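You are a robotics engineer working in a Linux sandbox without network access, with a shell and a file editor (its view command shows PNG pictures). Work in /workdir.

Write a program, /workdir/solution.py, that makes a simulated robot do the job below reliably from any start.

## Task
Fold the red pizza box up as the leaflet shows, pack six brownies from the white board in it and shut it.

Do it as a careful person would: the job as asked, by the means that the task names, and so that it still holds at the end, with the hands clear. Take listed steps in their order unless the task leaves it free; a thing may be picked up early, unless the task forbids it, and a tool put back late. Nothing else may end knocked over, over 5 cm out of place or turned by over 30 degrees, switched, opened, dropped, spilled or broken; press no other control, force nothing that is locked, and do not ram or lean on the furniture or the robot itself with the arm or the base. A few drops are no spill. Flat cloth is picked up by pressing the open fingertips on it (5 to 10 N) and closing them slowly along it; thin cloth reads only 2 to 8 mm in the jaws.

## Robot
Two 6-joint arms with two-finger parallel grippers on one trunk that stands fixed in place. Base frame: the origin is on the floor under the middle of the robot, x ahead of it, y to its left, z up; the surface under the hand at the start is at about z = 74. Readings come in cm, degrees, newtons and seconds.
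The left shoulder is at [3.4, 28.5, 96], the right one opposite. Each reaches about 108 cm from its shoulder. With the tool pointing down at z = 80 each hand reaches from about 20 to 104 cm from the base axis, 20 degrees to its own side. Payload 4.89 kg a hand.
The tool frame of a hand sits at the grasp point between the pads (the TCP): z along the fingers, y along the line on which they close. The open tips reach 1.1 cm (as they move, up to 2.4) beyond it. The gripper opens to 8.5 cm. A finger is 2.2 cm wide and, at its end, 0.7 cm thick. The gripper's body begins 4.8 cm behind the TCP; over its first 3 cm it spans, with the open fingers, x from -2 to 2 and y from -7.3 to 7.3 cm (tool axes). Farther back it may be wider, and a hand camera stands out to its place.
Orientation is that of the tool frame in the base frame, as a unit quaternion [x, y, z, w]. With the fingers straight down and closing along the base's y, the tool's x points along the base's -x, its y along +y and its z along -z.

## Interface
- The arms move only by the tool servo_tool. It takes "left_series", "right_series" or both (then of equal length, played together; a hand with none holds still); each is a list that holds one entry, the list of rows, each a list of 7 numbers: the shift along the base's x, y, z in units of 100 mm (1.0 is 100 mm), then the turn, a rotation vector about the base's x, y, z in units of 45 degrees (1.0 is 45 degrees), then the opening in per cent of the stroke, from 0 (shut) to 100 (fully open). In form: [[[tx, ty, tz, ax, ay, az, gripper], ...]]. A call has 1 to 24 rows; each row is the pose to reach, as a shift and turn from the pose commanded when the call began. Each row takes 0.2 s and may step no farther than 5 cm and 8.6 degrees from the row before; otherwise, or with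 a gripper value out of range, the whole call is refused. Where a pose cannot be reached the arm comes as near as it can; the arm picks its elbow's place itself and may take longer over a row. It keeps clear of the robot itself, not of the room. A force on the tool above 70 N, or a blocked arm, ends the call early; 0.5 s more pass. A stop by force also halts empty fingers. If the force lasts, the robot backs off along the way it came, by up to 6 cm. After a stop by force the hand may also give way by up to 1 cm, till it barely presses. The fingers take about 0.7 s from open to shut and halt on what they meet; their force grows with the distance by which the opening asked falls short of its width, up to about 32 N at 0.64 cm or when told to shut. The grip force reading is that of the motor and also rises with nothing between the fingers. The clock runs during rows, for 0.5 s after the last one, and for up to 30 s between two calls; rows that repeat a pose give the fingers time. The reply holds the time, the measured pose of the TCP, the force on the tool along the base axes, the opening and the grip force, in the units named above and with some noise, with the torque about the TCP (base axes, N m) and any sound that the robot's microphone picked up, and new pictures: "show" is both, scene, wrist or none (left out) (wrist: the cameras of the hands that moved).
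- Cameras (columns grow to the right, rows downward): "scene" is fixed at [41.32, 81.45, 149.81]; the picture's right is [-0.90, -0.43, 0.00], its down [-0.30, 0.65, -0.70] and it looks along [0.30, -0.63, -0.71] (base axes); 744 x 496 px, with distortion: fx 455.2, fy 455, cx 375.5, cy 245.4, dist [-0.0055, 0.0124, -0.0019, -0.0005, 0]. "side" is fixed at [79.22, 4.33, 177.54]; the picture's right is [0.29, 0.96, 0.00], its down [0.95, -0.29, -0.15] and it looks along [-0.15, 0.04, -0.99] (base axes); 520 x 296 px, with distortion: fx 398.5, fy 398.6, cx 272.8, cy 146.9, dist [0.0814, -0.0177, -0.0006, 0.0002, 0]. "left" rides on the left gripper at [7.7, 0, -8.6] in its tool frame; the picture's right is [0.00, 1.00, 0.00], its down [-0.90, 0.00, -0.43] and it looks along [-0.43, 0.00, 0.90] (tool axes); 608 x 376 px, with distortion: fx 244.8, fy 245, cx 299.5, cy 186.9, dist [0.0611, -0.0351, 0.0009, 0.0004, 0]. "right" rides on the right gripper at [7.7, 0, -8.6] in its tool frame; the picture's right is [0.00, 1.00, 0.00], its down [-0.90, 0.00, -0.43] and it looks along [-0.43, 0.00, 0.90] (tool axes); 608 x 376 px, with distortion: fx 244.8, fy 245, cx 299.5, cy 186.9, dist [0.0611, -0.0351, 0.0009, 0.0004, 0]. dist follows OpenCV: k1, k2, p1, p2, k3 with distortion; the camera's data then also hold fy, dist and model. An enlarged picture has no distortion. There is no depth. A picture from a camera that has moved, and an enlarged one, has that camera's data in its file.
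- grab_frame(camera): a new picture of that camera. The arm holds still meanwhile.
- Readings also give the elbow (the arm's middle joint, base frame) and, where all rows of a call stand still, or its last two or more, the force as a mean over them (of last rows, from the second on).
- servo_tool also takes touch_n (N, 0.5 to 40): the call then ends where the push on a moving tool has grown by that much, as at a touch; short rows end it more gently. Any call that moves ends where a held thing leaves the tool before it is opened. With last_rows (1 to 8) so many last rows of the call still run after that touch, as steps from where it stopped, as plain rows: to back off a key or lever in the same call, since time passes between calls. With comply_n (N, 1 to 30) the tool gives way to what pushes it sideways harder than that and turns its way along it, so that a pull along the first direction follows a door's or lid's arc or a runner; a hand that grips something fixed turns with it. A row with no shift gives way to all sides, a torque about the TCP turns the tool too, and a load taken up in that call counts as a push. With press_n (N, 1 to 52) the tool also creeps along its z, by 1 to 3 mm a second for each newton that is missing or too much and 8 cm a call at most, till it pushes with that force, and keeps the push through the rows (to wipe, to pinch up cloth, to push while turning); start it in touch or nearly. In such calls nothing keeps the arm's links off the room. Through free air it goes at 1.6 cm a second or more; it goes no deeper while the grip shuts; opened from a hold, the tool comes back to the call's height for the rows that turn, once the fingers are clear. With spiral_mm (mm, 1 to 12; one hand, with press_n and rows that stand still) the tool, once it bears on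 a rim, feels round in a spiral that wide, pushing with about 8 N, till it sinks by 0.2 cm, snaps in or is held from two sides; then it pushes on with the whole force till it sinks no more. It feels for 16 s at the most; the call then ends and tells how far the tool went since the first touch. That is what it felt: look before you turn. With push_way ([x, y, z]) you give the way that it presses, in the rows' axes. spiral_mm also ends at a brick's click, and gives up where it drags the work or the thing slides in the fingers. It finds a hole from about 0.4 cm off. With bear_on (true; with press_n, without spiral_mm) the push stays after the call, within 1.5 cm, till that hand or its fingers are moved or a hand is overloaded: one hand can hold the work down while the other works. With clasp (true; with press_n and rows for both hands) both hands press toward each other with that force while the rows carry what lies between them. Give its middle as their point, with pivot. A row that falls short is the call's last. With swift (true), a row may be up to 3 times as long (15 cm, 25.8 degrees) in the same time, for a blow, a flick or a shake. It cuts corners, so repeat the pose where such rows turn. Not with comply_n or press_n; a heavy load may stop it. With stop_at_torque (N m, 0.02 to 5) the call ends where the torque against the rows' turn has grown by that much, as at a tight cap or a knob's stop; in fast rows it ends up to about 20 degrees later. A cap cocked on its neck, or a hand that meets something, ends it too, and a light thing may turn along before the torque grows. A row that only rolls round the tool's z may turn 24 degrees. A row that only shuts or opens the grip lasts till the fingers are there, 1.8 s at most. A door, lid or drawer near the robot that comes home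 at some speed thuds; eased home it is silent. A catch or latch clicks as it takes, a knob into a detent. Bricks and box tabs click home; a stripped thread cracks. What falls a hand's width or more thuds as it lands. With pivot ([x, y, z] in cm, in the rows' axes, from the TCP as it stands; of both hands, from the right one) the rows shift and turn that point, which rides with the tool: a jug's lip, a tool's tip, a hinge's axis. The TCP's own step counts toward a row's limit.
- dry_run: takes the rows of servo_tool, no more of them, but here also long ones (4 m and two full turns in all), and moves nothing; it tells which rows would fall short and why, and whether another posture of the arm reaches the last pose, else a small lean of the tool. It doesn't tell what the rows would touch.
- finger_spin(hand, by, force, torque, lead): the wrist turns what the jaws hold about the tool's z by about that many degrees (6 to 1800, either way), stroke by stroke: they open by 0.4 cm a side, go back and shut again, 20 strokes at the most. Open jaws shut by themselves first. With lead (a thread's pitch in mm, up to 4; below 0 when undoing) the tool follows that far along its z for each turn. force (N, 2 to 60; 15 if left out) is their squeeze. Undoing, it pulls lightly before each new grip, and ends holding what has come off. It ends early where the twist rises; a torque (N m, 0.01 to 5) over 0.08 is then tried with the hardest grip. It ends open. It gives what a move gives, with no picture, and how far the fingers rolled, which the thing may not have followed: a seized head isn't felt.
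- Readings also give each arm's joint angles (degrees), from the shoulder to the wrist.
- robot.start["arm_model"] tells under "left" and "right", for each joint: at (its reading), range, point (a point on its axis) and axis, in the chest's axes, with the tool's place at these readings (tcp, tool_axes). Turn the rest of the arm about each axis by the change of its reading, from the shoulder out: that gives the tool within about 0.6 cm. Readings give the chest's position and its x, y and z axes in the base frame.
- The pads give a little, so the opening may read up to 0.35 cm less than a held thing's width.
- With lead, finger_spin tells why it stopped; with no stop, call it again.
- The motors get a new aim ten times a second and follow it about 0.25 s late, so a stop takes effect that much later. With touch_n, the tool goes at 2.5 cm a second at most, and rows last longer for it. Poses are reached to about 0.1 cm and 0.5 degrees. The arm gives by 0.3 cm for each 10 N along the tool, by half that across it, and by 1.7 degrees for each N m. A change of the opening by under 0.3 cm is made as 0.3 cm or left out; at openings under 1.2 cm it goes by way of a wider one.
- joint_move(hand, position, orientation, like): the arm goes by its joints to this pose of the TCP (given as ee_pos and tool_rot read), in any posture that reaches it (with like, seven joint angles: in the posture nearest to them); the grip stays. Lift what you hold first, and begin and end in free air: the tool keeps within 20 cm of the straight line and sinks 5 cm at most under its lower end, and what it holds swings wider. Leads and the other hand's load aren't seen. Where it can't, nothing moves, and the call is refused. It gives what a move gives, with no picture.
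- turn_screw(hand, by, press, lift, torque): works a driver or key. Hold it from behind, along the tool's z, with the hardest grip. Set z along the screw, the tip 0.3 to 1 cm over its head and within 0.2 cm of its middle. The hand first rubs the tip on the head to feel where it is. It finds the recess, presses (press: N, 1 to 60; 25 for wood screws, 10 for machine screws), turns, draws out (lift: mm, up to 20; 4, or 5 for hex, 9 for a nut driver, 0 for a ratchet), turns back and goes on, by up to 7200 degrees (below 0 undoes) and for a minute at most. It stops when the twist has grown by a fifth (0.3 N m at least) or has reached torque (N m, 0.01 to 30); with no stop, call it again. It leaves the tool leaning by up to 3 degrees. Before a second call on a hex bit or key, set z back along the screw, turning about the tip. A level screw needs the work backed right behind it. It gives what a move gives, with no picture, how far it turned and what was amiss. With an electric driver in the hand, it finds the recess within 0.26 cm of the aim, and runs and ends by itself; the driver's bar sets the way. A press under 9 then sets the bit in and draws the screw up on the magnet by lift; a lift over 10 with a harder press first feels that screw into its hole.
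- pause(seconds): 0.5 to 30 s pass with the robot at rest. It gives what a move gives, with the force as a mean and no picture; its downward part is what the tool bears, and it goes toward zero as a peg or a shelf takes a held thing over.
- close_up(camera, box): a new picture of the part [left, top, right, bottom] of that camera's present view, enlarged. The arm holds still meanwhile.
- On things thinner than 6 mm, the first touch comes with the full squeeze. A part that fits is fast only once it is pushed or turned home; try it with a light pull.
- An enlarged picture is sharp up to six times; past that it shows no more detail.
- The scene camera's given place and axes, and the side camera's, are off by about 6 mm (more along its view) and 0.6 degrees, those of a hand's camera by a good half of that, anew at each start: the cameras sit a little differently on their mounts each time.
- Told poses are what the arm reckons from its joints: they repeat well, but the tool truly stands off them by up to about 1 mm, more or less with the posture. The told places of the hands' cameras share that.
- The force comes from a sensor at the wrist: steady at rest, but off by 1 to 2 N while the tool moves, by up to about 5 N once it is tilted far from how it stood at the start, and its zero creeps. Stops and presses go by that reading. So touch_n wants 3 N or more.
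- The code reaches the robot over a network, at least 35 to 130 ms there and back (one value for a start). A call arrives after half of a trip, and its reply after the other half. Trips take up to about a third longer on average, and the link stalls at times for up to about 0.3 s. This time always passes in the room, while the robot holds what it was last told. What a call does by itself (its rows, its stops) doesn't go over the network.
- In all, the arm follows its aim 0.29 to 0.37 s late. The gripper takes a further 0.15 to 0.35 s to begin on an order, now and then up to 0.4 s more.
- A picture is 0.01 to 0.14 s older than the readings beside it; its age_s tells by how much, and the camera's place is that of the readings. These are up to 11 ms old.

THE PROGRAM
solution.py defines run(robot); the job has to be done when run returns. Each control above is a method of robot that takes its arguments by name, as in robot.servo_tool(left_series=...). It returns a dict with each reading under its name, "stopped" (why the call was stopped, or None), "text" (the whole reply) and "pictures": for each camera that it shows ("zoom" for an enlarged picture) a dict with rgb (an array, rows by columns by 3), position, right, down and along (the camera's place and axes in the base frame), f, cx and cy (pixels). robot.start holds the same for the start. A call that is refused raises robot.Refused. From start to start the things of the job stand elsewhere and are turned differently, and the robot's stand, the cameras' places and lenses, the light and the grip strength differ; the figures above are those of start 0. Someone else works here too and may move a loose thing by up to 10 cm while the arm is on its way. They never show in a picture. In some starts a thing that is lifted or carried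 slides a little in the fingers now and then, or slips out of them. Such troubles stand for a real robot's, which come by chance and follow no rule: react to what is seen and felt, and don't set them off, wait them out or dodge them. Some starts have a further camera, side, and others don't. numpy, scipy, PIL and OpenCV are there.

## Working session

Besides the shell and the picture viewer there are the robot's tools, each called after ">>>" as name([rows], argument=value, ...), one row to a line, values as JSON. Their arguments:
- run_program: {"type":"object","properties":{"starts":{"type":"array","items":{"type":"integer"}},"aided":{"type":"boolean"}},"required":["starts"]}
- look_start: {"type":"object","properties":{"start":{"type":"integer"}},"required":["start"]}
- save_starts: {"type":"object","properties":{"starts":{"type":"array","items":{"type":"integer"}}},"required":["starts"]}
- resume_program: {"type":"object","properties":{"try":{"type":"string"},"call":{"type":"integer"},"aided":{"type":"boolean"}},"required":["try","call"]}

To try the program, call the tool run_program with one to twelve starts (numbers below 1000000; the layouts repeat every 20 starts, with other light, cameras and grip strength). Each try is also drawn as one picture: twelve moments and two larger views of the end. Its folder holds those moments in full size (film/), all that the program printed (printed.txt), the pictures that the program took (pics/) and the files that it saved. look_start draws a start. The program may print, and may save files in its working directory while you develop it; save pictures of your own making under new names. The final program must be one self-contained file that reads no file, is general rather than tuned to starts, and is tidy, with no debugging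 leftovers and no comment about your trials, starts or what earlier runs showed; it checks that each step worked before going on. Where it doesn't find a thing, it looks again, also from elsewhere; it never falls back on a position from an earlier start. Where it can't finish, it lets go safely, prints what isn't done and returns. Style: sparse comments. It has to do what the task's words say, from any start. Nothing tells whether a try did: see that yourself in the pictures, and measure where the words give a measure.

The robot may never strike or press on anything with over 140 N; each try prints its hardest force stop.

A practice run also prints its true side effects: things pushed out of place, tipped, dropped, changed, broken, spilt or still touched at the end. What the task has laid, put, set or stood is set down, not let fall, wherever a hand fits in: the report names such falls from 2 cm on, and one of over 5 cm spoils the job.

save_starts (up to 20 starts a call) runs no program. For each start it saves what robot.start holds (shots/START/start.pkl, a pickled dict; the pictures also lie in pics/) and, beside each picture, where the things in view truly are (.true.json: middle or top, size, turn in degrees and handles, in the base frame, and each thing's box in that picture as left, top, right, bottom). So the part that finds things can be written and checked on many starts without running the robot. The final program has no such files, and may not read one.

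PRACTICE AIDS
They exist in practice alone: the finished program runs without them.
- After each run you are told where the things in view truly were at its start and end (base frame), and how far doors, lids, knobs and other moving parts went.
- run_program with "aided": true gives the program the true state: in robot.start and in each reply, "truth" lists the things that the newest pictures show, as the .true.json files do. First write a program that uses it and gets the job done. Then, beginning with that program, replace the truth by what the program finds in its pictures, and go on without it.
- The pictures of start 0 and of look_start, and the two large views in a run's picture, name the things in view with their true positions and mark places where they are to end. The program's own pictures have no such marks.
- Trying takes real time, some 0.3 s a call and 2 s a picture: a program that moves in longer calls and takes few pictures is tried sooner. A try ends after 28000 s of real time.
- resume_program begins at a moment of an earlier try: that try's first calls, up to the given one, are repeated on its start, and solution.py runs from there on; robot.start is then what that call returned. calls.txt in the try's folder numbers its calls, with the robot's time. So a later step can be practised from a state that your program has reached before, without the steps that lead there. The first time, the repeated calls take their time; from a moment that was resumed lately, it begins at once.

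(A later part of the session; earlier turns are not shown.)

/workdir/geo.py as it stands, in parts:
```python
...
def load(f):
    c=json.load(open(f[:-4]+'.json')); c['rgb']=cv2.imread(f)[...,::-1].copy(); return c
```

```bash
cd /workdir; cat src/fold.py
```

```text
SIDE_U, WALL = 9.65, 4.8
END_V, EAR_V = 10.15, 9.82
FRONT_LENGTH = 10.2
LEAN = 15
SHOULDER = {'left': np.array([6, 42, 96]), 'right': np.array([6, -42, 96])}
LID_V, LID_LENGTH, WING_U, WING, FLAP = 14.95, 19.35, 9.25, 3.95, 4.0
FINGER = np.array([(0, 0), (0, 0.65), (0.42, 0.65), (0.67, 1.1), (0.67, 3.7)])   # its back: (out, up) from the tip's edge


def finger_on_flap(angle, length, radius, lean):
    """Where the tip's leading edge is (outward, up from the crease) when the finger backs a flap."""
    along, normal = np.array([cosd(angle), sind(angle)]), np.array([sind(angle), -cosd(angle)])
    shape = np.concatenate([np.linspace(a, b, 12) for a, b in zip(FINGER, FINGER[1:])])
    shape = shape[:, :1] * [-cosd(lean), sind(lean)] + shape[:, 1:] * [sind(lean), cosd(lean)]
    if angle > 90 + lean + 60:
        shape = shape[:1]
    near = shape[radius + shape @ along <= length]
    return radius * along + (CARD / 2 - (near @ normal).min()) * normal


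class Job:
    def __init__(self, robot):
        self.robot, self.arms = robot, Arms(robot)
        self.box = None

    def hover(self, hand, target, height):
        """Poses that lead to a target by way of a safe height of the fingertips."""
        p, q, opening = self.arms.aim[hand]
        level = self.box.origin[2] + height + 2.4
        poses = [(np.array([p[0], p[1], level]), q, opening)] if p[2] < level - 0.5 else []
        return poses + [(np.array([*target[0][:2], max(level, target[0][2])]), target[1], target[2]), target]

    def holder_pose(self, hand, u, v, z, lean=30):
        away = -self.box.v if hand == 'right' else self.box.v
        q = upright(np.cross(away, Z), away, lean)
        return pose(self.box.at(u, v, z + 0.9 * sind(lean)), q, 3.0)

    def bear(self, hand, newtons):
        """Lowers the fingertips onto the card and leaves them pressing on it."""
        arms = self.arms
        if not arms.move(hand, arms.shifted(hand, -1.8 * Z), step=0.45, touch_n=5):
            raise Failed('no card under the holding hand')
        # pressing down, the arm stretches away from its shoulder; drawing it in a little undoes that
        stretch = (arms.aim[hand][0] - SHOULDER[hand]) * [1, 1, 0]
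        stretch *= 0.012 * newtons / np.linalg.norm(stretch)
        rows = [arms.shifted(hand, -stretch * share) for share in (0.3, 0.6, 1, 1, 1, 1)]
        arms.play({hand: rows}, press_n=newtons, bear_on=True, push_way=[0, 0, -1])
        self.log('bear', hand)

    def edge_pose(self, hinge, out, closing, length, z=1.0):
        side = -PAD * np.sign(closing @ out)
        return pose(hinge + out * (length + 1.1) + (z - CARD / 2) * Z, upright(closing, out, -3), side=side)

    def lift_edge(self, hand, hinge, out, closing, length, push, angle=32, lean=15):
        """From beside a flat flap: pushes on its cut edge and carries it up. Returns the felt hinge."""
        arms, side = self.arms, -PAD * np.sign(closing @ out)
        arms.move(hand, arms.shifted(hand, -1.25 * Z), step=0.25, touch_n=3)
        self.log('table', hand)
        press = dict(press_n=push, push_way=[float(c) for c in -out])
        for way in (0.8, 0.2, 0.0, None):
            if way is None:
                return None
            arms.play({hand: [arms.shifted(hand, -way * min(k / 3, 1) * out) for k in range(1, 7)]}, **press)
            self.log('edge', hand)
            if arms.force(hand) @ out > 0.6 * push:
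                break
        start = arms.tip(hand, side) + arms.aim[hand][0] - arms.measured(hand)[0]
        rows = [pose(start + length * sind(a) * Z - out * length * (1 - cosd(a)),
                     upright(closing, out, np.interp(a, [0, 10, angle], [-3, 0, lean])), side=side)
                for a in np.linspace(0, angle, 11)[1:]]
        arms.play({hand: rows}, **press)
        self.log('risen', hand)
        tip = arms.tip(hand, side)
        height = tip[2] - hinge[2] + CARD / 2 * cosd(angle)
        felt = (tip - hinge) @ out - np.sqrt(length ** 2 - height ** 2)
        self.note('felt', felt, (start - hinge) @ out - length)
        if abs(felt) > 2.0 or arms.force(hand) @ out < 0.4 * push:
            return None
        return hinge + felt * out

    def crease(self, hand, hinge, out, closing, length, push):
        """Carries a flat flap up by its edge and lets it spring back half way. Returns the felt hinge."""
        arms, side = self.arms, -PAD * np.sign(closing @ out)
        hinge = self.lift_edge(hand, hinge, out, closing, length, push)
        if hinge is None:
            raise Failed('flap slipped')
        q = upright(closing, out, LEAN)

        def on_edge(a, extra):
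            r = length + extra
            return pose(hinge + (r * cosd(a) + CARD / 2 * sind(a) - 0.4) * out + (r * sind(a) - CARD / 2 * cosd(a)) * Z, q, side=side)

        arms.move(hand, *[on_edge(a, -0.25) for a in (42, 52, 62, 72, 82, 82)], on_edge(68, 0.6), on_edge(45, 1.3), on_edge(35, 2.0))
        return hinge

    def fold_flap(self, hand, hinge, out, closing, length, peak, hold, push):
        arms, side = self.arms, -PAD * np.sign(closing @ out)
        hinge = self.crease(hand, hinge, out, closing, length, push)
        poses = [pose(hinge + (length + 0.6) * out + 1.3 * Z, upright(closing, out, LEAN), side=side)]
        for a in np.linspace(42, peak, int(peak / 11)):
            lean = np.interp(a, [135, 170], [LEAN, 2])
            x, z = finger_on_flap(a, length, length - 1.2, lean)
            poses.append(pose(hinge + x * out + z * Z, upright(closing, out, lean), side=side))
        arms.move(hand, *poses)
        self.log('peak', hand)
        arms.wait(hold)
        self.snap('peak', hinge)
        arms.move(hand, arms.shifted(hand, (6.5 - arms.tip(hand)[2] + hinge[2]) * Z), step=1.0)

    def fold_sides(self):
        arms, box = self.arms, self.box
        for sign in (-1, 1):
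            hinge, out = box.at(sign * SIDE_U, 1.0, CARD / 2), sign * box.u
            paths = {'left': arms.route('left', self.hover('left', self.edge_pose(hinge, out, box.u, WALL), 7))}
            if sign < 0:
                paths['right'] = arms.route('right', self.hover('right', self.holder_pose('right', 0, -3.5, 1.2), 7))
            arms.play(paths)
            if sign < 0:
                self.bear('right', 34)
            self.fold_flap('left', hinge, out, box.u, WALL, 133, 5, 15)
            self.snap('side', hinge)

    def ear_path(self, su, sv, closing, peak=140):
        """The fingertips' sweep round the crease of the ear at corner (su, sv)."""
        box, q = self.box, upright(closing)
        poses = []
        for a in (-28, *np.linspace(0, peak, 11)):
            u = SIDE_U + np.interp(a, [0, 60], [1.0, 0.4]) - 3.8 * sind(a) + 1.45 * cosd(a)
            v = EAR_V + 3.8 * cosd(a) + 1.45 * sind(a)
            poses.append(pose(box.at(su * u, sv * v, 2.4), q))
        return poses

    def fold_ears(self, hand, sv, closing, peak):
        arms = self.arms
        for su in (1, -1):
            path = self.ear_path(su, sv, closing, peak)
            paths = {hand: arms.route(hand, self.hover(hand, path[0], 7))}
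            arms.play(paths)
            arms.move(hand, *path[1:], *[path[-1]] * (10 if peak < 150 else 16))
            self.log('ear', hand)
            self.snap('ear', self.box.at(su * SIDE_U, sv * EAR_V, 2))
            arms.move(hand, path[-3], (path[-3][0] + 4.6 * Z, *path[-3][1:]))

    def swap_to_front(self):
        arms, box = self.arms, self.box
        right = pose(box.at(12.5, -14, 7), upright(box.v))
        arms.move('right', arms.shifted('right', 4 * Z))
        arms.play({'right': arms.route('right', self.hover('right', right, 7)),
                   'left': arms.route('left', self.hover('left', self.holder_pose('left', 0, 6.5, 7, 20), 7))})
        arms.move('left', self.holder_pose('left', 0, 6.5, 1.2, 20))
        self.bear('left', 30)

    def raise_front(self):
        arms, box, hand = self.arms, self.box, 'right'
        knee, out = box.at(0, -END_V - WALL - 0.3, CARD / 2), -box.v
        arms.move(hand, *self.hover(hand, self.edge_pose(knee, out, box.v, 5.1), 7))
        felt = self.crease(hand, knee, out, box.v, 5.1, 16)
        self.log('curled', hand); self.snap('curled', knee)
        hinge = felt + (-WALL - 0.3 + 0.3) * out

        def outer_finger(outward, up, opening):
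            return pose(hinge + outward * out + up * Z, upright(box.v, out, LEAN), opening, -opening / 2)

        def pinching(wall, inner, opening=0.0):
            x, z = np.array([WALL, 0.65, 2.2]) @ [(cosd(a), sind(a)) for a in (wall, (wall + inner) / 2, inner)]
            return pose(hinge + x * out + (z - 0.3 * sind(wall)) * Z, upright(box.v, out, 90 - inner), opening)

        lifted = arms.shifted(hand, 2.5 * Z)
        arms.move(hand, lifted, *[outer_finger(10.6, 4.6, 6.0)] * 3, outer_finger(10.2, 1.2, 6.0))
        self.log('astride', hand); self.snap('astride', knee)
        arms.move(hand, outer_finger(8.5, 1.4, 6.0), outer_finger(7.2, 1.8, 4.5), outer_finger(6.5, 2.2, 2.5), pinching(0, 75, 1.0), *[pinching(0, 75)] * 4)
        self.log('pinched', hand); self.snap('pinched', knee)
        arms.move(hand, *[pinching(a, 75 + a * 0.28) for a in np.linspace(0, 92, 13)])
        self.log('front up', hand); self.snap('front up', hinge)
        arms.move(hand, *[pinching(92, 101, 3.0)] * 3, (pinching(92, 101, 3.0)[0] + 4 * Z, *pinching(92, 101, 3.0)[1:]))
        self.snap('front rest', hinge)

    def roll_front(self):
        arms, box = self.arms, self.box
        hinge, out = box.at(0, -END_V, CARD / 2), -box.v
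        q = {'right': upright(-box.u, out, 30), 'left': upright(box.u, out, -30)}

        def finger(hand, u, outward, up):
            return pose(hinge + u * box.u + outward * out + up * Z, q[hand])

        def rolling(hand, u, a, r=3.5, off=0.0):
            normal = np.array([cosd(a), sind(a)])
            width = np.array([cosd(30), -sind(30) if hand == 'right' else sind(30)])
            knee = np.array([-0.65 * sind(a / 2), WALL + 0.65 * cosd(a / 2)])
            return finger(hand, u, *(knee + r * np.array([-sind(a), cosd(a)]) + (CARD / 2 + off + 1.1 * abs(width @ normal)) * normal))

        def eased(target, by):
            return target[0] + by * out, *target[1:]

        def astride(opening, back, up=2.4):
            return pose(hinge - 5 * box.u + back * out + up * Z, upright(box.v, -box.u, 12), opening, -opening / 2)

        arms.move('right', *self.hover('right', finger('right', -3.5, 7.5, 7.0), 10.5))
        arms.move('right', *[finger('right', -3.5, x, 7.2) for x in np.linspace(6, -1, 7)], *[rolling('right', -3.5, a) for a in (50, 60)],
                  *[eased(rolling('right', -3.5, a), by) for a, by in ((70, 0.6), (80, 0.9))])
        self.log('roll', 'right'); self.snap('roll', hinge)
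        arms.move('left', arms.shifted('left', 3 * Z))
        arms.move('left', *self.hover('left', eased(rolling('left', 5, 90, off=2.5), 0.3), 7.5), eased(rolling('left', 5, 90), 0.3))
        self.log('taken', 'left'); self.snap('taken', hinge)
        arms.move('right', arms.shifted('right', 1.5 * Z), finger('right', -6, -1, 9), astride(8.0, 1.5, 8.5), astride(8.0, 1.3), astride(8.0, 0.3))
        arms.move('left', *[eased(rolling('left', 5, a, r=3.2), 0.3) for a in np.linspace(100, 150, 7)])
        self.log('roll', 'left'); self.snap('roll', hinge)
        arms.move('right', *[astride(o, 0.3) for o in np.linspace(7.0, 1.0, 14)], *[(*astride(1.0, 0.2)[:2], 0.0)] * 3)
        self.log('pinched', 'right')
        above = pose(hinge + 6 * box.u - 0.5 * out + 6.4 * Z, upright(box.u, out, -15))
        arms.move('left', finger('left', 6, -5, 5), finger('left', 6, -4.5, 8), (above[0] + 1.5 * Z, *above[1:]), above)
        self.log('pinched', 'right'); self.snap('pinched', hinge)
        arms.play({'right': [arms.aim['right']] * 6}, press_n=25, bear_on=True, push_way=[0, 0, -1])
        self.log('bearing', 'right')
        arms.move('left', arms.shifted('left', -1.8 * Z), step=0.45, touch_n=5)
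        self.log('touch', 'left')
        for _ in range(3):
            arms.play({'left': [arms.aim['left']] * 8}, press_n=52, push_way=[0, 0, -1])
            self.log('pressed', 'left')
            if 'click' in arms.reading['text']:
                break
        else:
            raise Failed('tabs')
        arms.play({'left': [arms.aim['left']] * 5}, press_n=45, push_way=[0, 0, -1])
        self.log('pressed', 'left')
        self.snap('pressed', hinge)
        arms.move('left', arms.shifted('left', 4 * Z), finger('left', 3, -12, 10))

    def drag(self, hand, goal):
        """Slides the box, held by a wall, to another place."""
        arms, box = self.arms, self.box
        (p, q), opening = arms.measured(hand), arms.aim[hand][2]
        swing = turn(Z, goal.yaw - box.yaw)
        arms.move(hand, (p, q, opening), (goal.origin + swing.apply(p - box.origin), swing * q, opening), step=1.5)
        self.box = goal
        p, q, _ = arms.aim[hand]
        arms.move(hand, *[(p, q, 4.0)] * 4, (p + 5 * Z, q, 4.0))

    def fold_lid_flaps(self):
        arms, box = self.arms, self.box
        flaps = [(box.at(s * WING_U, 22.5, CARD / 2), s * box.u, box.u, WING, peak) for s, peak in ((-1, self.peaks[0]), (1, self.peaks[1]))]
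        flaps.append((box.at(0, LID_V + LID_LENGTH, CARD / 2), box.v, box.v, FLAP, self.peaks[2]))
        for k, (hinge, out, closing, length, peak) in enumerate(flaps):
            paths = {'left': arms.route('left', self.hover('left', self.edge_pose(hinge, out, closing, length), 7))}
            arms.play(paths)
            if k == 0:
                arms.move('right', *self.hover('right', self.holder_pose('right', 0, 18, 1.2), 7))
                self.bear('right', 38)
            self.fold_flap('left', hinge, out, closing, length, peak, 4 if peak > 150 else 0.5, 17)
            self.snap('wing', hinge)

    def lid_point(self, wall, lid, radius=LID_LENGTH):
        """A point of the lid, with the back wall and the lid at these angles to the table."""
        box = self.box
        return box.at(0, END_V + WALL * cosd(wall) + radius * cosd(lid), CARD / 2 + WALL * sind(wall) + radius * sind(lid))

    def raise_lid(self):
        arms, box = self.arms, self.box

        def on_flap(a, opening=0.0, depth=1.3):
            lid = a + min(a / 4, 4)
            flap = lid + min(self.peaks[2] * 0.56, 92)
            along = cosd(flap) * box.v + sind(flap) * Z
            return pose(self.lid_point(a, lid) + depth * along, upright(box.v, -box.v, flap - 90), opening)

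        arms.move('right', arms.shifted('right', 3 * Z))
        arms.play({'right': arms.route('right', self.hover('right', self.holder_pose('right', 0, 3, 1.2, 35), 7)),
                   'left': arms.route('left', self.hover('left', on_flap(0, 4.0, 5.5), 6))})
        self.bear('right', 20)
        arms.move('left', on_flap(0, 4.0), on_flap(0, 2.5), on_flap(0, 1.0), *[on_flap(0)] * 3)
        self.log('flap held', 'left'); self.snap('flap held', self.lid_point(0, 0, 10))
        arms.move('left', *[on_flap(a) for a in np.linspace(0, 55, 10)[1:]], *[on_flap(55)] * 15)
        self.log('lid lifted', 'left'); self.snap('lid lifted', self.lid_point(45, 45, 10))
        arms.move('left', *[on_flap(a) for a in np.linspace(49, 22, 5)], *[on_flap(22, 3.0)] * 4, on_flap(22, 3.0, 7))
        self.snap('lid left', self.lid_point(45, 45, 10))
        self.get_behind_lid()
        self.log('behind', 'left'); self.snap('behind', self.lid_point(45, 45, 10))
        arms.move('left', *[self.behind_lid(a) for a in np.linspace(6, 96, 14)])
        self.log('lid up', 'left'); self.snap('lid up', self.lid_point(90, 90, 5))
        arms.wait(3)
        arms.move('left', *[self.behind_lid(a) for a in np.linspace(85, 30, 6)])
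        self.snap('lid rest', self.lid_point(60, 60, 5))

    def behind_lid(self, angle, radius=None):
        """The left fingertips against the lid's outer face, when it stands at this angle to the table."""
        box = self.box
        q = upright(-box.u, box.v, np.interp(angle, [40, 170], [50, 8]))
        point = self.lid_point(min(angle, 90), angle, radius or np.interp(angle, [20, 85], [16.5, 11]))
        point = point + CARD / 2 * (sind(angle) * box.v - cosd(angle) * Z)
        return pose(point - q.apply([1.1, 0, 0]), q)

    def get_behind_lid(self):
        box, low = self.box, self.behind_lid(6)
        self.arms.move('left', (low[0] + 7 * box.v + 17 * Z, *low[1:]), (low[0] + 7 * box.v + Z, *low[1:]), low)

    def shut_lid(self):
        arms, box = self.arms, self.box
        behind, P = self.behind_lid, self.lid_point(90, 150, 8)
        q = upright(box.v, -box.u, 40)
        ramp = pose(box.at(-9.15, 4.5, 6.4) + q.apply([1.1, 0, 0]), q)
        arms.move('right', arms.shifted('right', 7 * Z), (ramp[0] + 2 * Z, *ramp[1:]), ramp)
        self.bear('right', 12)
        self.snap('ramp', P)
        arms.move('left', *[behind(a) for a in np.linspace(30, 115, 12)])
        self.log('lid over', 'left'); self.snap('lid over', P)
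        for part in ((122, 128), (133, 138), (143, 148), (153, 158)):
            stop = arms.move('left', *[behind(a) for a in part], touch_n=18)
            self.log('lid down', 'left'); self.snap('lid down', P)
            if stop: raise Failed('wing')
        q = upright(-box.u, -box.v, 35)

        def corner(v, z):
            return pose(box.at(0, v, z) + q.apply([1.1, 0, 0]), q)

        arms.move('right', arms.shifted('right', 1.0 * Z - 3 * box.u), pose(box.at(-13, -13, 7), upright(box.v, -box.u, 20)), corner(-13, 7.1))
        arms.move('left', behind(163), behind(166))
        self.log('down', 'left'); self.snap('down', P)
        arms.move('right', corner(-8.7, 7.1), step=1.0)
        self.log('flap in', 'right'); self.snap('flap in', P)
        arms.move('left', behind(169), behind(171.5), touch_n=15)
        self.log('down', 'left'); self.snap('down', P)
        arms.move('right', corner(-12, 7.1), corner(-12, 4), corner(-10.3, 4))
        arms.move('left', behind(175), behind(179), touch_n=15)
        arms.play({'left': [arms.aim['left']] * 8}, press_n=12, push_way=[0, 0, -1])
        self.log('pressed', 'left'); self.snap('pressed', P)
        arms.wait(8)
        arms.move('left', arms.shifted('left', 3 * Z), step=0.5)
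        self.log('lid free', 'left'); self.snap('lid free', P)
        arms.play({'left': arms.route('left', [arms.shifted('left', 14 * Z)]), 'right': arms.route('right', [arms.shifted('right', 14 * Z - 5 * box.v)])})
        for _ in range(2):
            arms.wait(6)
            self.snap('lid free', P, 'left')
```

```bash
cd /workdir; cat src/dev.py; echo ------; cat src/m1.py; echo ------; cat src/m2.py; echo -----; cat geo.py
```

```text
np.set_printoptions(precision=2, suppress=True, linewidth=200)
_LOG = open('log.txt', 'w', buffering=1)
_SHORT = {'left side': 'LS', 'right side': 'RS', 'left front ear': 'LF', 'right front ear': 'RF', 'left back ear': 'LB', 'right back ear': 'RB', 'front wall': 'FW', 'wall top': 'TOP', 'inner wall': 'IN', 'back wall': 'BW', 'lid': 'LID', 'left lid wing': 'LW', 'right lid wing': 'RW'}
def _proj(c, P):
    d = np.asarray(P, float) - c['position']; z = max(d @ c['along'], 1e-3)
    return c['cx'] + c['f'] * (d @ c['right']) / z, c['cy'] + c['f'] * (d @ c['down']) / z
class Dev(Job):
    snaps = True
    cam = 'scene'
    half = 17
    def note(self, *a): print('   ', *[np.round(x, 2) if isinstance(x, (float, np.ndarray)) else x for x in a], file=_LOG)
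    def log(self, tag, hand):
        a = self.arms; b = self.box; r = a.reading
        F = a.force(hand) @ np.column_stack([b.u, b.v, Z])
        extra = [l[:150] for l in r['text'].split('\n')[1:] if not l.startswith(('left', 'right', 'chest', 'stopped in', 'truth', 'stops so'))]
        print(f"{r['time']:.0f} {tag} {hand[0]} tip={b.local(a.tip(hand))} F={np.round(F,1)} op={a.opening(hand)} gf={r[hand+'_finger_force']} oF={np.round(a.force(HANDS[hand=='left']) @ np.column_stack([b.u, b.v, Z]),0)}", (r['stopped'] or '')[:60 if 'changed' in (r['stopped'] or '') else 400], *extra, file=_LOG)
    def snap(self, tag, P, cam=None, force=False):
        if not (self.snaps or force): return
        cam = cam or self.cam
        if not hasattr(self, 'cams'): self.cams = {}; self.nsnap = 0
        if cam in HANDS:
            r = self.robot.grab_frame(camera=cam); pic = r['pictures'][cam]
        else:
            if cam not in self.cams:
                self.cams[cam] = self.robot.start.get('pictures', {}).get(cam) or self.robot.grab_frame(camera=cam)['pictures'][cam]
            c = self.cams[cam]; u, v = _proj(c, P); w = self.half * c['f'] / np.linalg.norm(P - c['position'])
            H, W = c['rgb'].shape[:2]; h = w * H / W; u = np.clip(u, w, W - w); v = np.clip(v, h, H - h)
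            r = self.robot.close_up(camera=cam, box=[int(max(0, u - w)), int(max(0, v - h)), int(min(W, u + w)), int(min(H, v + h))]); pic = r['pictures']['zoom']
        self.truth = r.get('truth') or []
        self.nsnap += 1
        cv2.imwrite(f"s{self.nsnap:02d}_{tag.replace(' ', '_')}.jpg", pic['rgb'][..., ::-1])
        ang = ' '.join(f"{_SHORT.get(t['name'][14:], t['name'][14:])}={t['now']:.0f}" for t in self.truth if t['name'].startswith('red pizza box') and 'now' in t and abs(t['now']) > 0.9)
        bx = [(t['centre'], t['yaw'], t['tilt']) for t in self.truth if t['name'] == 'red pizza box']
        print(f"    [{self.nsnap}] {tag}: {ang} {bx}", file=_LOG)
    def true_box(self, truth=None):
        T = {t['name']: t for t in (truth or self.truth)}
        b = T['red pizza box']; c = np.array(b['centre'][:2]); a = np.radians(b['yaw']); num = den = 0
        for k, t in T.items():
            if k.startswith('red') and 'pivot' in t:
                d = np.array(t['pivot'][:2]) - c; v = d @ [-np.sin(a), np.cos(a)]; u = d @ [np.cos(a), np.sin(a)]
                if ('wall' in k or k.endswith('lid')): num += -u * v; den += v * v
                elif 'side' in k: num += u * v; den += u * u
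        a += np.clip(num / max(den, 1), -0.009, 0.009)
        self.box = Frame(c[0], c[1], np.degrees(a), 74.0)
        self.note('box', self.box.origin, float(self.box.yaw))

import os, re
START = int(re.search(r'start(\d+)', os.getcwd()).group(1))
def dev_start(robot, grips=None):
    if 'left_ee_pos' not in robot.start:
        robot.start.update({k: v for k, v in robot.pause(seconds=0.5).items() if k != 'pictures'})
    job = Dev(robot)
    for h in HANDS:
        if job.arms.opening(h) < 0.3: job.arms.aim[h] = (*job.arms.aim[h][:2], 0.0)
    return job


def resumed(robot):
    job = dev_start(robot)
    for h in HANDS:
        if 0.3 <= job.arms.opening(h) < 8: job.arms.aim[h] = (*job.arms.aim[h][:2], job.arms.opening(h) - 0.15)
    job.snap('resumed', np.array([62., 25, 74]), force=True)
    job.true_box()
    return job
------

def grip_test(job, robot):
    arms = job.arms
    B = [t for t in robot.start['truth'] if t['name'] == 'brownie']
    job.note(B[0])
    q0 = upright(Y)
    for t, o in zip(B, (4.56, 4.5, 4.45, 4.4, 4.35, 4.28)):
        yaw = (t['yaw'] + 45) % 90 - 45
        q = turn(Z, yaw) * q0; c = np.array([*t['centre'][:2], 75.5])
        arms.move('right', pose(c + 5 * Z, q, 6.2), pose(c, q, 6.2), pose(c, q, 5.0), pose(c, q, 5.0))
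        job.log('at', 'right')
        arms.move('right', *[pose(c, q, o)] * 4)
        job.log(f'grip {o}', 'right'); f0 = arms.reading['right_mean force']
        arms.move('right', pose(c + 3 * Z, q, o), step=1.5)
        arms.wait(1.5)
        job.log('lifted', 'right'); job.note(f0, arms.reading['right_mean force']); job.snap('lifted', c, 'right')
        job.note([(x['centre'], x['yaw']) for x in job.truth if x['name'] == 'brownie' and np.hypot(*(np.array(x['centre'][:2]) - c[:2])) < 3])
        arms.move('right', pose(c + 0.05 * Z, q, o), step=1.5)
        arms.move('right', *[pose(c, q, 6)] * 3, pose(c + 5 * Z, q, 6))

def run(robot):
    job = dev_start(robot)
    job.true_box(robot.start['truth'])
    if START == 111:
        return grip_test(job, robot)
    job.peaks = {11: (100, 168, 178), 31: (100, 168, 145), 51: (100, 168, 115), 71: (168, 168, 100), 91: (125, 168, 145)}[START]
    try:
        job.snaps = False
        job.fold_sides()
        job.snap('sides', job.box.at(0, 0), force=True); job.true_box()
        job.fold_ears('left', 1, job.box.u, 168)
        job.swap_to_front()
        job.fold_ears('right', -1, job.box.v, 140)
        job.snap('ears', job.box.at(0, 0), force=True)
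        job.true_box()
        job.raise_front()
        job.snap('raised', job.box.at(0, 0), force=True)
        job.true_box()
        job.roll_front()
        job.drag('right', Frame(61, 15.5, 0, 74))
        job.snap('dragged', job.box.at(0, 0), force=True); job.true_box()
        job.fold_lid_flaps()
        job.snap('wings', job.box.at(0, 20), force=True); job.true_box()
        job.raise_lid()
        job.snaps = True
        job.shut_lid()
    except Failed as e:
        job.note('FAILED', str(e)); job.snap('failed', job.box.at(0, 0), force=True)
------

def run(robot):
    job = resumed(robot); job.cam = 'scene'; job.half = 16
    arms, box = job.arms, job.box
    self = job; behind = job.behind_lid
    P = self.lid_point(90, 180, 12)
    try:
        q = upright(-box.u, -box.v, 35)
        def corner(v, z): return pose(box.at(0, v, z) + q.apply([1.1, 0, 0]), q)
        arms.move('left', behind(166.5))
        arms.move('right', corner(-11, 5), corner(-11, 7.1), corner(-8.7, 7.1))
        self.log('flap in', 'right'); self.snap('flap in', P)
        arms.move('left', behind(169), behind(171), touch_n=15)
        self.log('down', 'left'); self.snap('down', P)
        arms.move('right', corner(-12, 7.1), corner(-12, 4), corner(-10.3, 4))
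        arms.move('left', behind(175), behind(178), touch_n=15)
        self.log('down', 'left'); self.snap('down', P)
        arms.play({'left': [arms.aim['left']] * 8}, press_n=10, push_way=[0, 0, -1])
        self.log('pressed', 'left'); self.snap('pressed', P)
        arms.play({'left': [arms.aim['left']] * 8}, press_n=30, push_way=[0, 0, -1])
        self.log('pressed', 'left'); self.snap('pressed', P)
        arms.move('left', arms.shifted('left', 3 * Z), step=0.5)
        self.log('lid free', 'left'); self.snap('lid free', P)
        arms.move('left', arms.shifted('left', 8 * Z), step=1.0)
        arms.wait(3)
        self.log('lid free', 'left'); self.snap('lid free', P)
    except Failed as e:
        job.note('FAILED', str(e)); job.snap('failed', job.box.at(0, 0))
-----
import numpy as np, cv2, json
def project(c,P):
    d=np.asarray(P,float)-np.asarray(c['position']); z=d@np.asarray(c['along'])
    z=np.where(z>1e-3,z,1e-3)
    x=d@np.asarray(c['right'])/z; y=d@np.asarray(c['down'])/z
    if 'dist' in c and c['dist'] is not None:
        k1,k2,p1,p2,k3=c['dist']; r2=np.minimum(x*x+y*y,3.0); g=1+k1*r2+k2*r2*r2+k3*r2**3
        x,y=x*g+2*p1*x*y+p2*(r2+2*x*x), y*g+p1*(r2+2*y*y)+2*p2*x*y
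    return np.stack([c['cx']+c['f']*x,c['cy']+c.get('fy',c['f'])*y],-1)
def ray(c,uv):
    uv=np.asarray(uv,float).reshape(-1,1,2)
    K=np.array([[c['f'],0,c['cx']],[0,c.get('fy',c['f']),c['cy']],[0,0,1]])
    n=cv2.undistortPoints(uv,K,np.array(c.get('dist',np.zeros(5)),float)).reshape(-1,2)
    return n[:,:1]*np.asarray(c['right'])+n[:,1:]*np.asarray(c['down'])+np.asarray(c['along'])
def onz(c,uv,z):
    d=ray(c,uv); p=np.asarray(c['position']); return p+d*((z-p[2])/d[:,2:])
def load(f):
    c=json.load(open(f[:-4]+'.json')); c['rgb']=cv2.imread(f)[...,::-1].copy(); return c
```

```bash
cd /workdir; cat mont.py; ls runs | tail -8; ls shots/0 shots/0/pics; python3 mont.py v/a.png 2 1.0 shots/11/pics/*scene.png shots/11/pics/*side.png shots/11/pics/*left.png shots/11/pics/*right.png
```

```text
import sys, cv2, numpy as np
def mont(ims, cols, out, scale=1.0, labels=None):
    ims=[cv2.resize(i,None,fx=scale,fy=scale,interpolation=cv2.INTER_AREA if scale<1 else cv2.INTER_CUBIC) if scale!=1 else i.copy() for i in ims]
    h=max(i.shape[0] for i in ims); w=max(i.shape[1] for i in ims)
    rows=(len(ims)+cols-1)//cols
    M=np.zeros((rows*h,cols*w,3),np.uint8)
    for k,i in enumerate(ims):
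        if i.ndim==2: i=cv2.cvtColor(i,cv2.COLOR_GRAY2BGR)
        if labels: cv2.putText(i,str(labels[k]),(4,16),cv2.FONT_HERSHEY_SIMPLEX,0.55,(0,0,0),3); cv2.putText(i,str(labels[k]),(4,16),cv2.FONT_HERSHEY_SIMPLEX,0.55,(0,255,255),1)
        M[(k//cols)*h:(k//cols)*h+i.shape[0],(k%cols)*w:(k%cols)*w+i.shape[1]]=i
    cv2.imwrite(out,M)
if __name__=='__main__':
    out=sys.argv[1]; cols=int(sys.argv[2]); sc=float(sys.argv[3]); fs=sys.argv[4:]
    mont([cv2.imread(f) for f in fs],cols,out,sc,[f.split('/')[-1][:-4] if 'shots' not in f else f.split('/')[1] for f in fs])
031_start11
032_start11
033_start11
033_start111
033_start31
033_start51
033_start71
033_start91
shots/0:
pics
start.pkl

shots/0/pics:
000_left.json
000_left.png
000_left.true.json
000_right.json
000_right.png
000_right.true.json
000_scene.json
000_scene.png
000_scene.true.json
000_side.json
000_side.png
000_side.true.json
```

View /workdir/v/a.png

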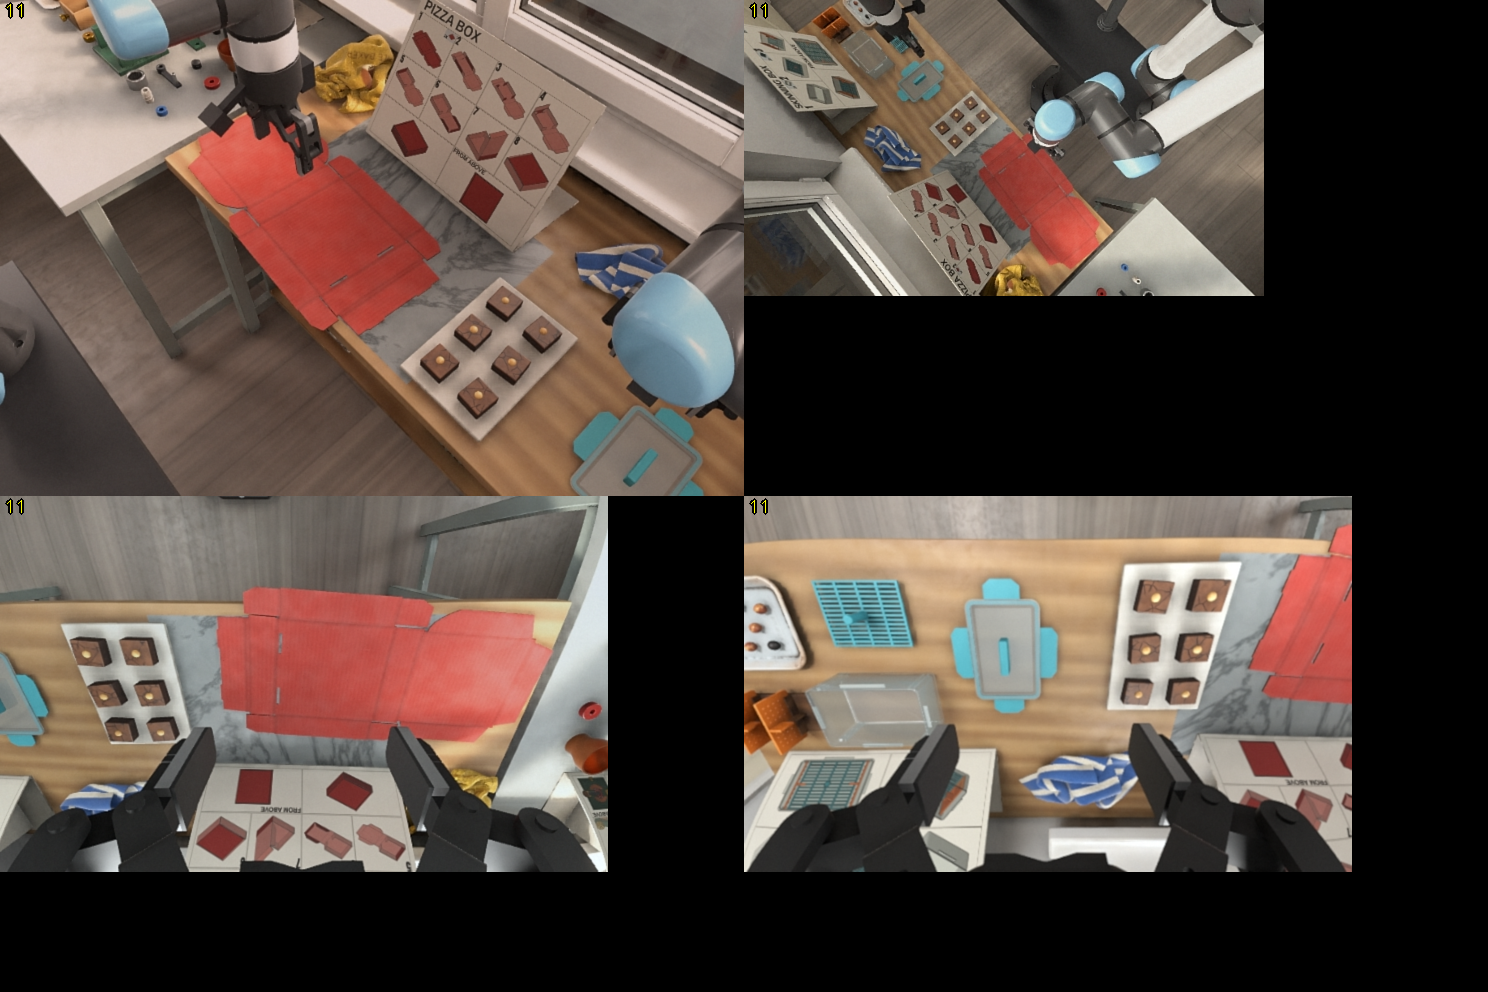

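```bash
cd /workdir; grep -h -o "left the tool.\{0,160\}" runs/*/log.txt | sort | uniq -c | head -5; grep -h -i "held thing" runs/*/log.txt | head -3 | cut -c1-420; ls runs/033_start11 | head -30; head -5 runs/033_start11/calls.txt | cut -c1-300; grep -i "stop" runs/033_start*/calls.txt | cut -c1-260 | awk -F'|' '{print}' | sed -n '1,6p'; cat runs/033_start111/log.txt | cut -c1-200 | head -12
```

```text
      1 left the tool; the commanded pose is now the measured one
140 pinched r tip=[-5.01 -9.43  2.62] F=[-0.5 -0.4 -0.1] op=2.45 gf=14.8 oF=[-1. -1. -0.] stopped in row 12 (left hand): the held thing left the tool; the commanded pose is now the measured one
calls.txt
film
film.png
log.txt
pics
printed.txt
s01_sides.jpg
s02_ears.jpg
s03_raised.jpg
s04_dragged.jpg
s05_wings.jpg
s06_ramp.jpg
s07_lid_over.jpg
s08_lid_down.jpg
s09_lid_down.jpg
s10_lid_down.jpg
s11_lid_down.jpg
s12_down.jpg
s13_flap_in.jpg
s14_down.jpg
s15_pressed.jpg
s16_lid_free.jpg
s17_lid_free.jpg
s18_lid_free.jpg
solution.py
1 3.7 s servo_tool
2 5.1 s servo_tool
3 7.6 s servo_tool
4 10.1 s servo_tool
5 12.0 s servo_tool
    box [62.8 26.2 74. ] -4.64
    {'name': 'brownie', 'centre': [57.7, -6.6, 76.2], 'size': [4.5, 4.5, 2.5], 'yaw': 88.0, 'tilt': 0, 'foot_top_z': [75.0, 77.5]}
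3 at r tip=[ -2.44 -33.12   1.54] F=[-0.3 -0.2 -0.7] op=5.04 gf=0.2 oF=[-1.  0. -0.] 
5 grip 4.56 r tip=[ -2.44 -33.12   1.47] F=[-0.1 -0.4 -0.6] op=4.51 gf=0.0 oF=[-0. -0.  0.] 
8 lifted r tip=[ -2.42 -33.09   4.43] F=[-0.1 -0.5 -0.6] op=4.51 gf=0.0 oF=[-0. -0. -0.] 
    [-0.18, -0.37, -0.56] [-0.08, -0.33, -0.61]
    [1] lifted:  [([62.8, 26.2, 74.1], -5.0, 0)]
    [([57.7, -6.6, 76.2], 88.0)]
13 at r tip=[ -1.78 -41.08   1.46] F=[-0.5 -0.4 -0.6] op=5.04 gf=0.0 oF=[-0.  0.  0.] 
15 grip 4.5 r tip=[ -1.77 -41.08   1.49] F=[-0.2 -0.7 -0.7] op=4.51 gf=0.0 oF=[-0.  0.  0.] 
18 lifted r tip=[ -1.81 -41.07   4.43] F=[ 0.4 -0.7 -0.4] op=4.51 gf=0.0 oF=[ 0. -0.  0.] 
    [-0.2, -0.54, -0.71] [0.28, -0.63, -0.35]
```

```bash
cd /workdir; cut -c1-200 runs/033_start11/log.txt | sed -n '1,200p' | grep -v "^ *\[" | head -90
```

```text
    box [62.8 26.2 74. ] -4.49
8 bear r tip=[-0.15 -3.59  0.75] F=[-4.6  4.  32.3] op=3.24 gf=5.6 oF=[-0.  0.  1.] 
10 table l tip=[-16.35   0.99  -0.16] F=[0.2 0.6 0.2] op=0.0 gf=26.6 oF=[-6.  3. 33.] 
12 edge l tip=[-14.53   0.99  -0.23] F=[-12.8   2.    2.9] op=0.0 gf=26.9 oF=[-0. -3. 32.] 
15 risen l tip=[-13.54   1.01   2.08] F=[-14.8   1.7   2.2] op=0.0 gf=26.3 oF=[ 2. -2. 33.] 
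    felt -1.02 -0.78
20 peak l tip=[-7.04  0.92  2.72] F=[-4.9 -0.2  2.3] op=0.0 gf=26.2 oF=[ 1. -2. 34.] 
33 table l tip=[16.32  0.99 -0.12] F=[0.9 0.5 1.5] op=0.0 gf=26.7 oF=[ 1. -2. 34.] stopped in row 6 (left hand): the force on the tool changed 
35 edge l tip=[15.29  1.11  0.05] F=[13.9  3.5  0.1] op=0.0 gf=26.5 oF=[-3. -4. 34.] 
38 risen l tip=[14.34  1.13  2.38] F=[12.6  2.7  1.6] op=0.0 gf=26.7 oF=[-4. -3. 35.] 
    felt -0.05 -0.05
43 peak l tip=[8.03 1.09 2.86] F=[5.6 0.4 0.7] op=0.0 gf=26.3 oF=[-4. -3. 35.] 
    box [63.1 26.  74. ] -4.87
59 ear l tip=[7.82 6.43 2.38] F=[0.1 0.7 0.4] op=0.0 gf=26.4 oF=[-4. -2. 34.] 
69 ear l tip=[-7.84  6.45  2.39] F=[1.  0.4 1. ] op=0.0 gf=27.0 oF=[-3. -2. 34.] 
81 bear l tip=[-0.07  6.5   0.49] F=[ 1.4 -2.7 31.3] op=3.08 gf=6.1 oF=[ 0. -0. -0.] 
88 ear r tip=[ 6.55 -7.83  2.38] F=[-0.7 -0.3  0. ] op=0.0 gf=26.0 oF=[ 1. -2. 31.] 
96 ear r tip=[-6.47 -7.84  2.39] F=[ 0.4 -0.9  0. ] op=0.0 gf=26.0 oF=[ 1. -2. 29.] 
    box [63.1 26.  74. ] -5.04
103 table r tip=[ -0.   -22.09   0.02] F=[1.1 0.2 1.3] op=0.0 gf=26.4 oF=[ 1. -2. 28.] stopped in row 6 (right hand): the force on the tool changed
105 edge r tip=[  0.04 -20.58   0.02] F=[ -0.2 -15.1   3.8] op=0.0 gf=25.7 oF=[-1.  2. 29.] 
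108 risen r tip=[  0.04 -19.49   2.55] F=[ -1.6 -15.3   4.7] op=0.0 gf=25.7 oF=[-3.  5. 31.] 
    felt -0.75 -0.67
110 curled r tip=[ -0.09 -20.45   4.03] F=[-0.7 -0.2  0.2] op=0.0 gf=25.7 oF=[-3.  4. 31.] 
113 astride r tip=[ -0.   -17.03   2.12] F=[-0.8 -0.7  0.4] op=6.0 gf=0.0 oF=[-2.  5. 29.] 
116 pinched r tip=[ -0.02 -15.7    2.72] F=[-1.4 -3.9  0.3] op=0.32 gf=27.3 oF=[-2.  5. 28.] 
119 front up r tip=[-0.05 -9.26  7.44] F=[-0.2 -5.8 -0.8] op=0.29 gf=28.0 oF=[-1.  4. 29.] 
    box [63.2 26.3 74. ] -4.89
127 roll r tip=[-3.49 -7.19  7.12] F=[-1.6 -0.3 10.3] op=0.0 gf=22.7 oF=[-2.  3. 31.] 
131 taken l tip=[ 5.14 -6.23  6.85] F=[-2.4  4.6 15.6] op=0.0 gf=23.1 oF=[-2. -1.  1.] 
137 roll l tip=[ 5.26 -6.95  4.76] F=[-8.3 15.  47. ] op=0.0 gf=22.7 oF=[ 1. -3. -1.] 
142 pinched r tip=[-4.99 -9.86  2.6 ] F=[0.8 0.1 0.5] op=2.71 gf=26.9 oF=[-0. -0. -0.] 
144 pinched r tip=[-5.01 -9.84  2.55] F=[ 0.3 -0.1 -0.4] op=1.15 gf=22.5 oF=[-0.  0.  0.] 
146 bearing r tip=[-4.99 -9.92  2.42] F=[-4.9 -8.3 25.2] op=0.92 gf=27.7 oF=[-0.  0.  0.] 
148 touch l tip=[ 5.96 -9.69  5.32] F=[-0.4 -0.   1.2] op=0.0 gf=24.4 oF=[-4. -7. 24.] stopped in row 4 (left hand): the force on the tool changed 
150 pressed l tip=[ 5.99 -9.56  4.86] F=[-15.2   2.6  51.2] op=0.0 gf=22.7 oF=[-2. -6. 25.]  heard: click, click
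152 pressed l tip=[ 6.02 -9.57  4.86] F=[-13.6   2.5  45.4] op=0.0 gf=23.3 oF=[-2. -6. 26.] 
    box [60.6 15.6 74. ] 0.46
170 bear r tip=[-0.05 18.04  0.79] F=[-2.7  3.9 37.7] op=3.17 gf=6.2 oF=[0. 0. 1.] 
172 table l tip=[-15.07  22.52  -0.14] F=[0.7 0.2 0.8] op=0.0 gf=24.4 oF=[-2.  4. 38.] 
174 edge l tip=[-13.32  22.51  -0.16] F=[-15.    1.2   3.3] op=0.0 gf=24.4 oF=[ 2.  2. 37.] 
177 risen l tip=[-12.4   22.56   1.6 ] F=[-15.8   4.5   2.8] op=0.0 gf=24.2 oF=[ 3. -0. 37.] 
    felt -1.05 -0.78
183 peak l tip=[-8.81 22.44  2.65] F=[-5.  -1.1 -0.3] op=0.0 gf=24.0 oF=[ 3. -0. 37.] 
190 table l tip=[15.   22.41 -0.11] F=[1.1 0.4 2.3] op=0.0 gf=24.8 oF=[ 2. -1. 37.] stopped in row 6 (left hand): the force on the tool changed 
192 edge l tip=[14.11 22.58  0.07] F=[15.6  1.3  1. ] op=0.0 gf=23.4 oF=[-3. -3. 37.] 
195 risen l tip=[13.26 22.61  2.04] F=[13.6  2.9  2. ] op=0.0 gf=24.3 oF=[-5. -3. 38.] 
    felt 0.07 -0.01
201 peak l tip=[ 7.49 22.53  1.1 ] F=[ 4.5 -0.7  4.2] op=0.0 gf=24.4 oF=[-2. -1. 36.] 
213 table l tip=[-0.02 40.15 -0.05] F=[0.2 0.3 2. ] op=0.0 gf=23.7 oF=[-3. -2. 37.] stopped in row 6 (left hand): the force on the tool changed 
215 edge l tip=[ 0.03 38.36 -0.04] F=[-1.4 15.7  1. ] op=0.0 gf=24.1 oF=[-3. -3. 37.] 
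218 risen l tip=[ 0.01 37.49  2.08] F=[-2.6 15.7  5.9] op=0.0 gf=24.1 oF=[-3. -4. 38.] 
    felt -0.79 -0.85
224 peak l tip=[ 0.   31.41  0.55] F=[0.7 1.4 5.1] op=0.0 gf=24.2 oF=[-3. -3. 37.] 
    box [60.6 15.3 74. ] -0.82
238 bear r tip=[-0.01  2.96  0.91] F=[ 0.2  4.6 18.9] op=2.92 gf=0.0 oF=[0. 0. 1.] 
240 flap held l tip=[-0.06 34.07  1.42] F=[ 0.1 -4.3  0.7] op=0.29 gf=27.7 oF=[ 0.  5. 19.] 
246 lid lifted l tip=[-0.07 21.66 21.18] F=[ 4.4 -1.5 -3.8] op=0.29 gf=27.7 oF=[-2.  3. 20.] 
254 behind l tip=[-0.04 32.    1.39] F=[ 0.1  0.2 -0.2] op=0.0 gf=26.3 oF=[-1.  1. 19.] 
257 lid up l tip=[-0.03 10.01 15.34] F=[-0.5  1.1 -0.3] op=0.0 gf=23.1 oF=[-1. -1. 19.] 
271 bear r tip=[-10.26   4.33   4.58] F=[-2.   0.4 12.3] op=0.0 gf=22.7 oF=[-0. -0. -1.] 
274 lid over l tip=[-0.04  6.65 14.56] F=[-0.1  1.7  0.6] op=0.0 gf=23.1 oF=[-3. -1. 12.] 
276 lid down l tip=[ 0.    4.52 13.3 ] F=[-0.3  0.7 -0.3] op=0.0 gf=26.6 oF=[0. 0. 0.] 
278 lid down l tip=[ 0.01  3.1  12.03] F=[-0.1  1.1  0.9] op=0.0 gf=26.5 oF=[-0.  0.  1.] 
280 lid down l tip=[-0.    1.98 10.64] F=[-0.7  1.4  1.6] op=0.0 gf=22.8 oF=[0. 1. 1.] 
281 lid down l tip=[0.05 1.1  9.1 ] F=[-0.6  1.3  2.8] op=0.0 gf=23.6 oF=[-0.  1.  1.] 
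287 down l tip=[0.04 0.55 7.86] F=[-1.9  2.3  6.9] op=0.0 gf=22.9 oF=[-2. -1.  1.] 
289 flap in r tip=[ 0.02 -9.61  6.27] F=[-1.2 -2.5 -0.7] op=0.0 gf=25.8 oF=[-2.  4.  9.] 
290 down l tip=[0.07 0.65 7.93] F=[-0.3  1.7  2.9] op=0.0 gf=23.1 oF=[-1. -2.  0.] stopped in row 2 (left hand): the force on the tool changed 
295 pressed l tip=[0.08 0.54 7.26] F=[-1.1  2.2 10.9] op=0.0 gf=23.0 oF=[-2. -3.  0.] 
306 lid free l tip=[-0.02  0.54  9.79] F=[-0.6  0.5  0.2] op=0.0 gf=26.6 oF=[-1. -1.  1.] 
```

```bash
cd /workdir; python3 - <<'E'
import json,glob,numpy as np
for n in range(20):
    T={}
    for f in glob.glob(f'shots/{n}/pics/*.true.json'):
        d=json.load(open(f))
        L=d if isinstance(d,list) else d.get('things',d)
        for t in L:
            if t['name']!='brownie': T[t['name']]=t
    if n in(0,): print([k for k in T])
    b=T.get('red pizza box'); bo=[t for k,t in T.items() if 'board' in k]; lf=[t for k,t in T.items() if 'leaflet' in k or 'sheet' in k or 'shirt' in k]
    print(n,b and (b['centre'][:2],b['yaw']),[(t['centre'][:2],t['yaw']) for t in bo],[(t['name'][:12],t['centre'][:2],t.get('yaw'),t['size']) for t in lf])
E
```

```text
['red pizza box', 'red pizza box inside', 'red pizza box left side', 'red pizza box left front ear', 'red pizza box front wall', 'red pizza box wall top', 'red pizza box inner wall', 'red pizza box left back ear', 'white board', 'red pizza box back wall']
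0 ([67.1, 21.3], -17.0) [([65.5, -15.3], -80.0)] []
1 ([56.5, 30.4], -3.0) [([60.9, -8.3], -98.0)] [('leaflet', [85.3, 25.2], -95.0, [42.0, 19.3, 26.5])]
2 ([52.2, 15.8], 0.0) [] []
3 ([60.9, 14.8], -2.0) [] [('leaflet', [85.4, 16.0], -93.0, [42.0, 19.3, 26.5])]
4 ([68.6, 15.7], 7.0) [([72.0, -20.6], -99.0)] []
5 ([61.2, 13.6], 0.0) [] []
6 ([57.2, 18.0], 2.0) [] []
7 ([56.3, 22.0], 31.0) [] [('leaflet', [85.2, 17.7], -88.0, [42.0, 19.3, 26.5])]
8 ([53.1, 24.5], 7.0) [] [('leaflet', [79.5, 18.9], -93.0, [42.0, 19.3, 26.5])]
9 ([50.7, 15.6], -11.0) [] []
10 ([58.5, 24.1], -9.0) [([60.0, -13.4], -91.0)] []
11 ([62.8, 26.2], -5.0) [] []
12 ([58.8, 14.0], -11.0) [([64.4, -20.0], -96.0)] [('leaflet', [90.3, 16.0], -97.0, [42.0, 19.3, 26.5])]
13 ([52.8, 15.4], -17.0) [] [('leaflet', [79.6, 7.1], -93.0, [42.0, 19.3, 26.5])]
14 ([46.1, 23.0], 10.0) [([46.1, -14.3], -177.0)] [('leaflet', [74.4, 18.4], -90.0, [42.0, 19.3, 26.5])]
15 ([56.1, 23.9], 14.0) [] [('leaflet', [84.8, 19.7], -91.0, [42.0, 19.3, 26.5])]
16 ([48.5, 17.2], 7.0) [([47.1, -16.3], -98.0)] [('leaflet', [75.8, 20.3], -91.0, [42.0, 19.3, 26.5])]
17 ([56.9, 21.5], -10.0) [] []Traceback (most recent call last):
  File "<stdin>", line 11, in <module>
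KeyError: 'size'
```

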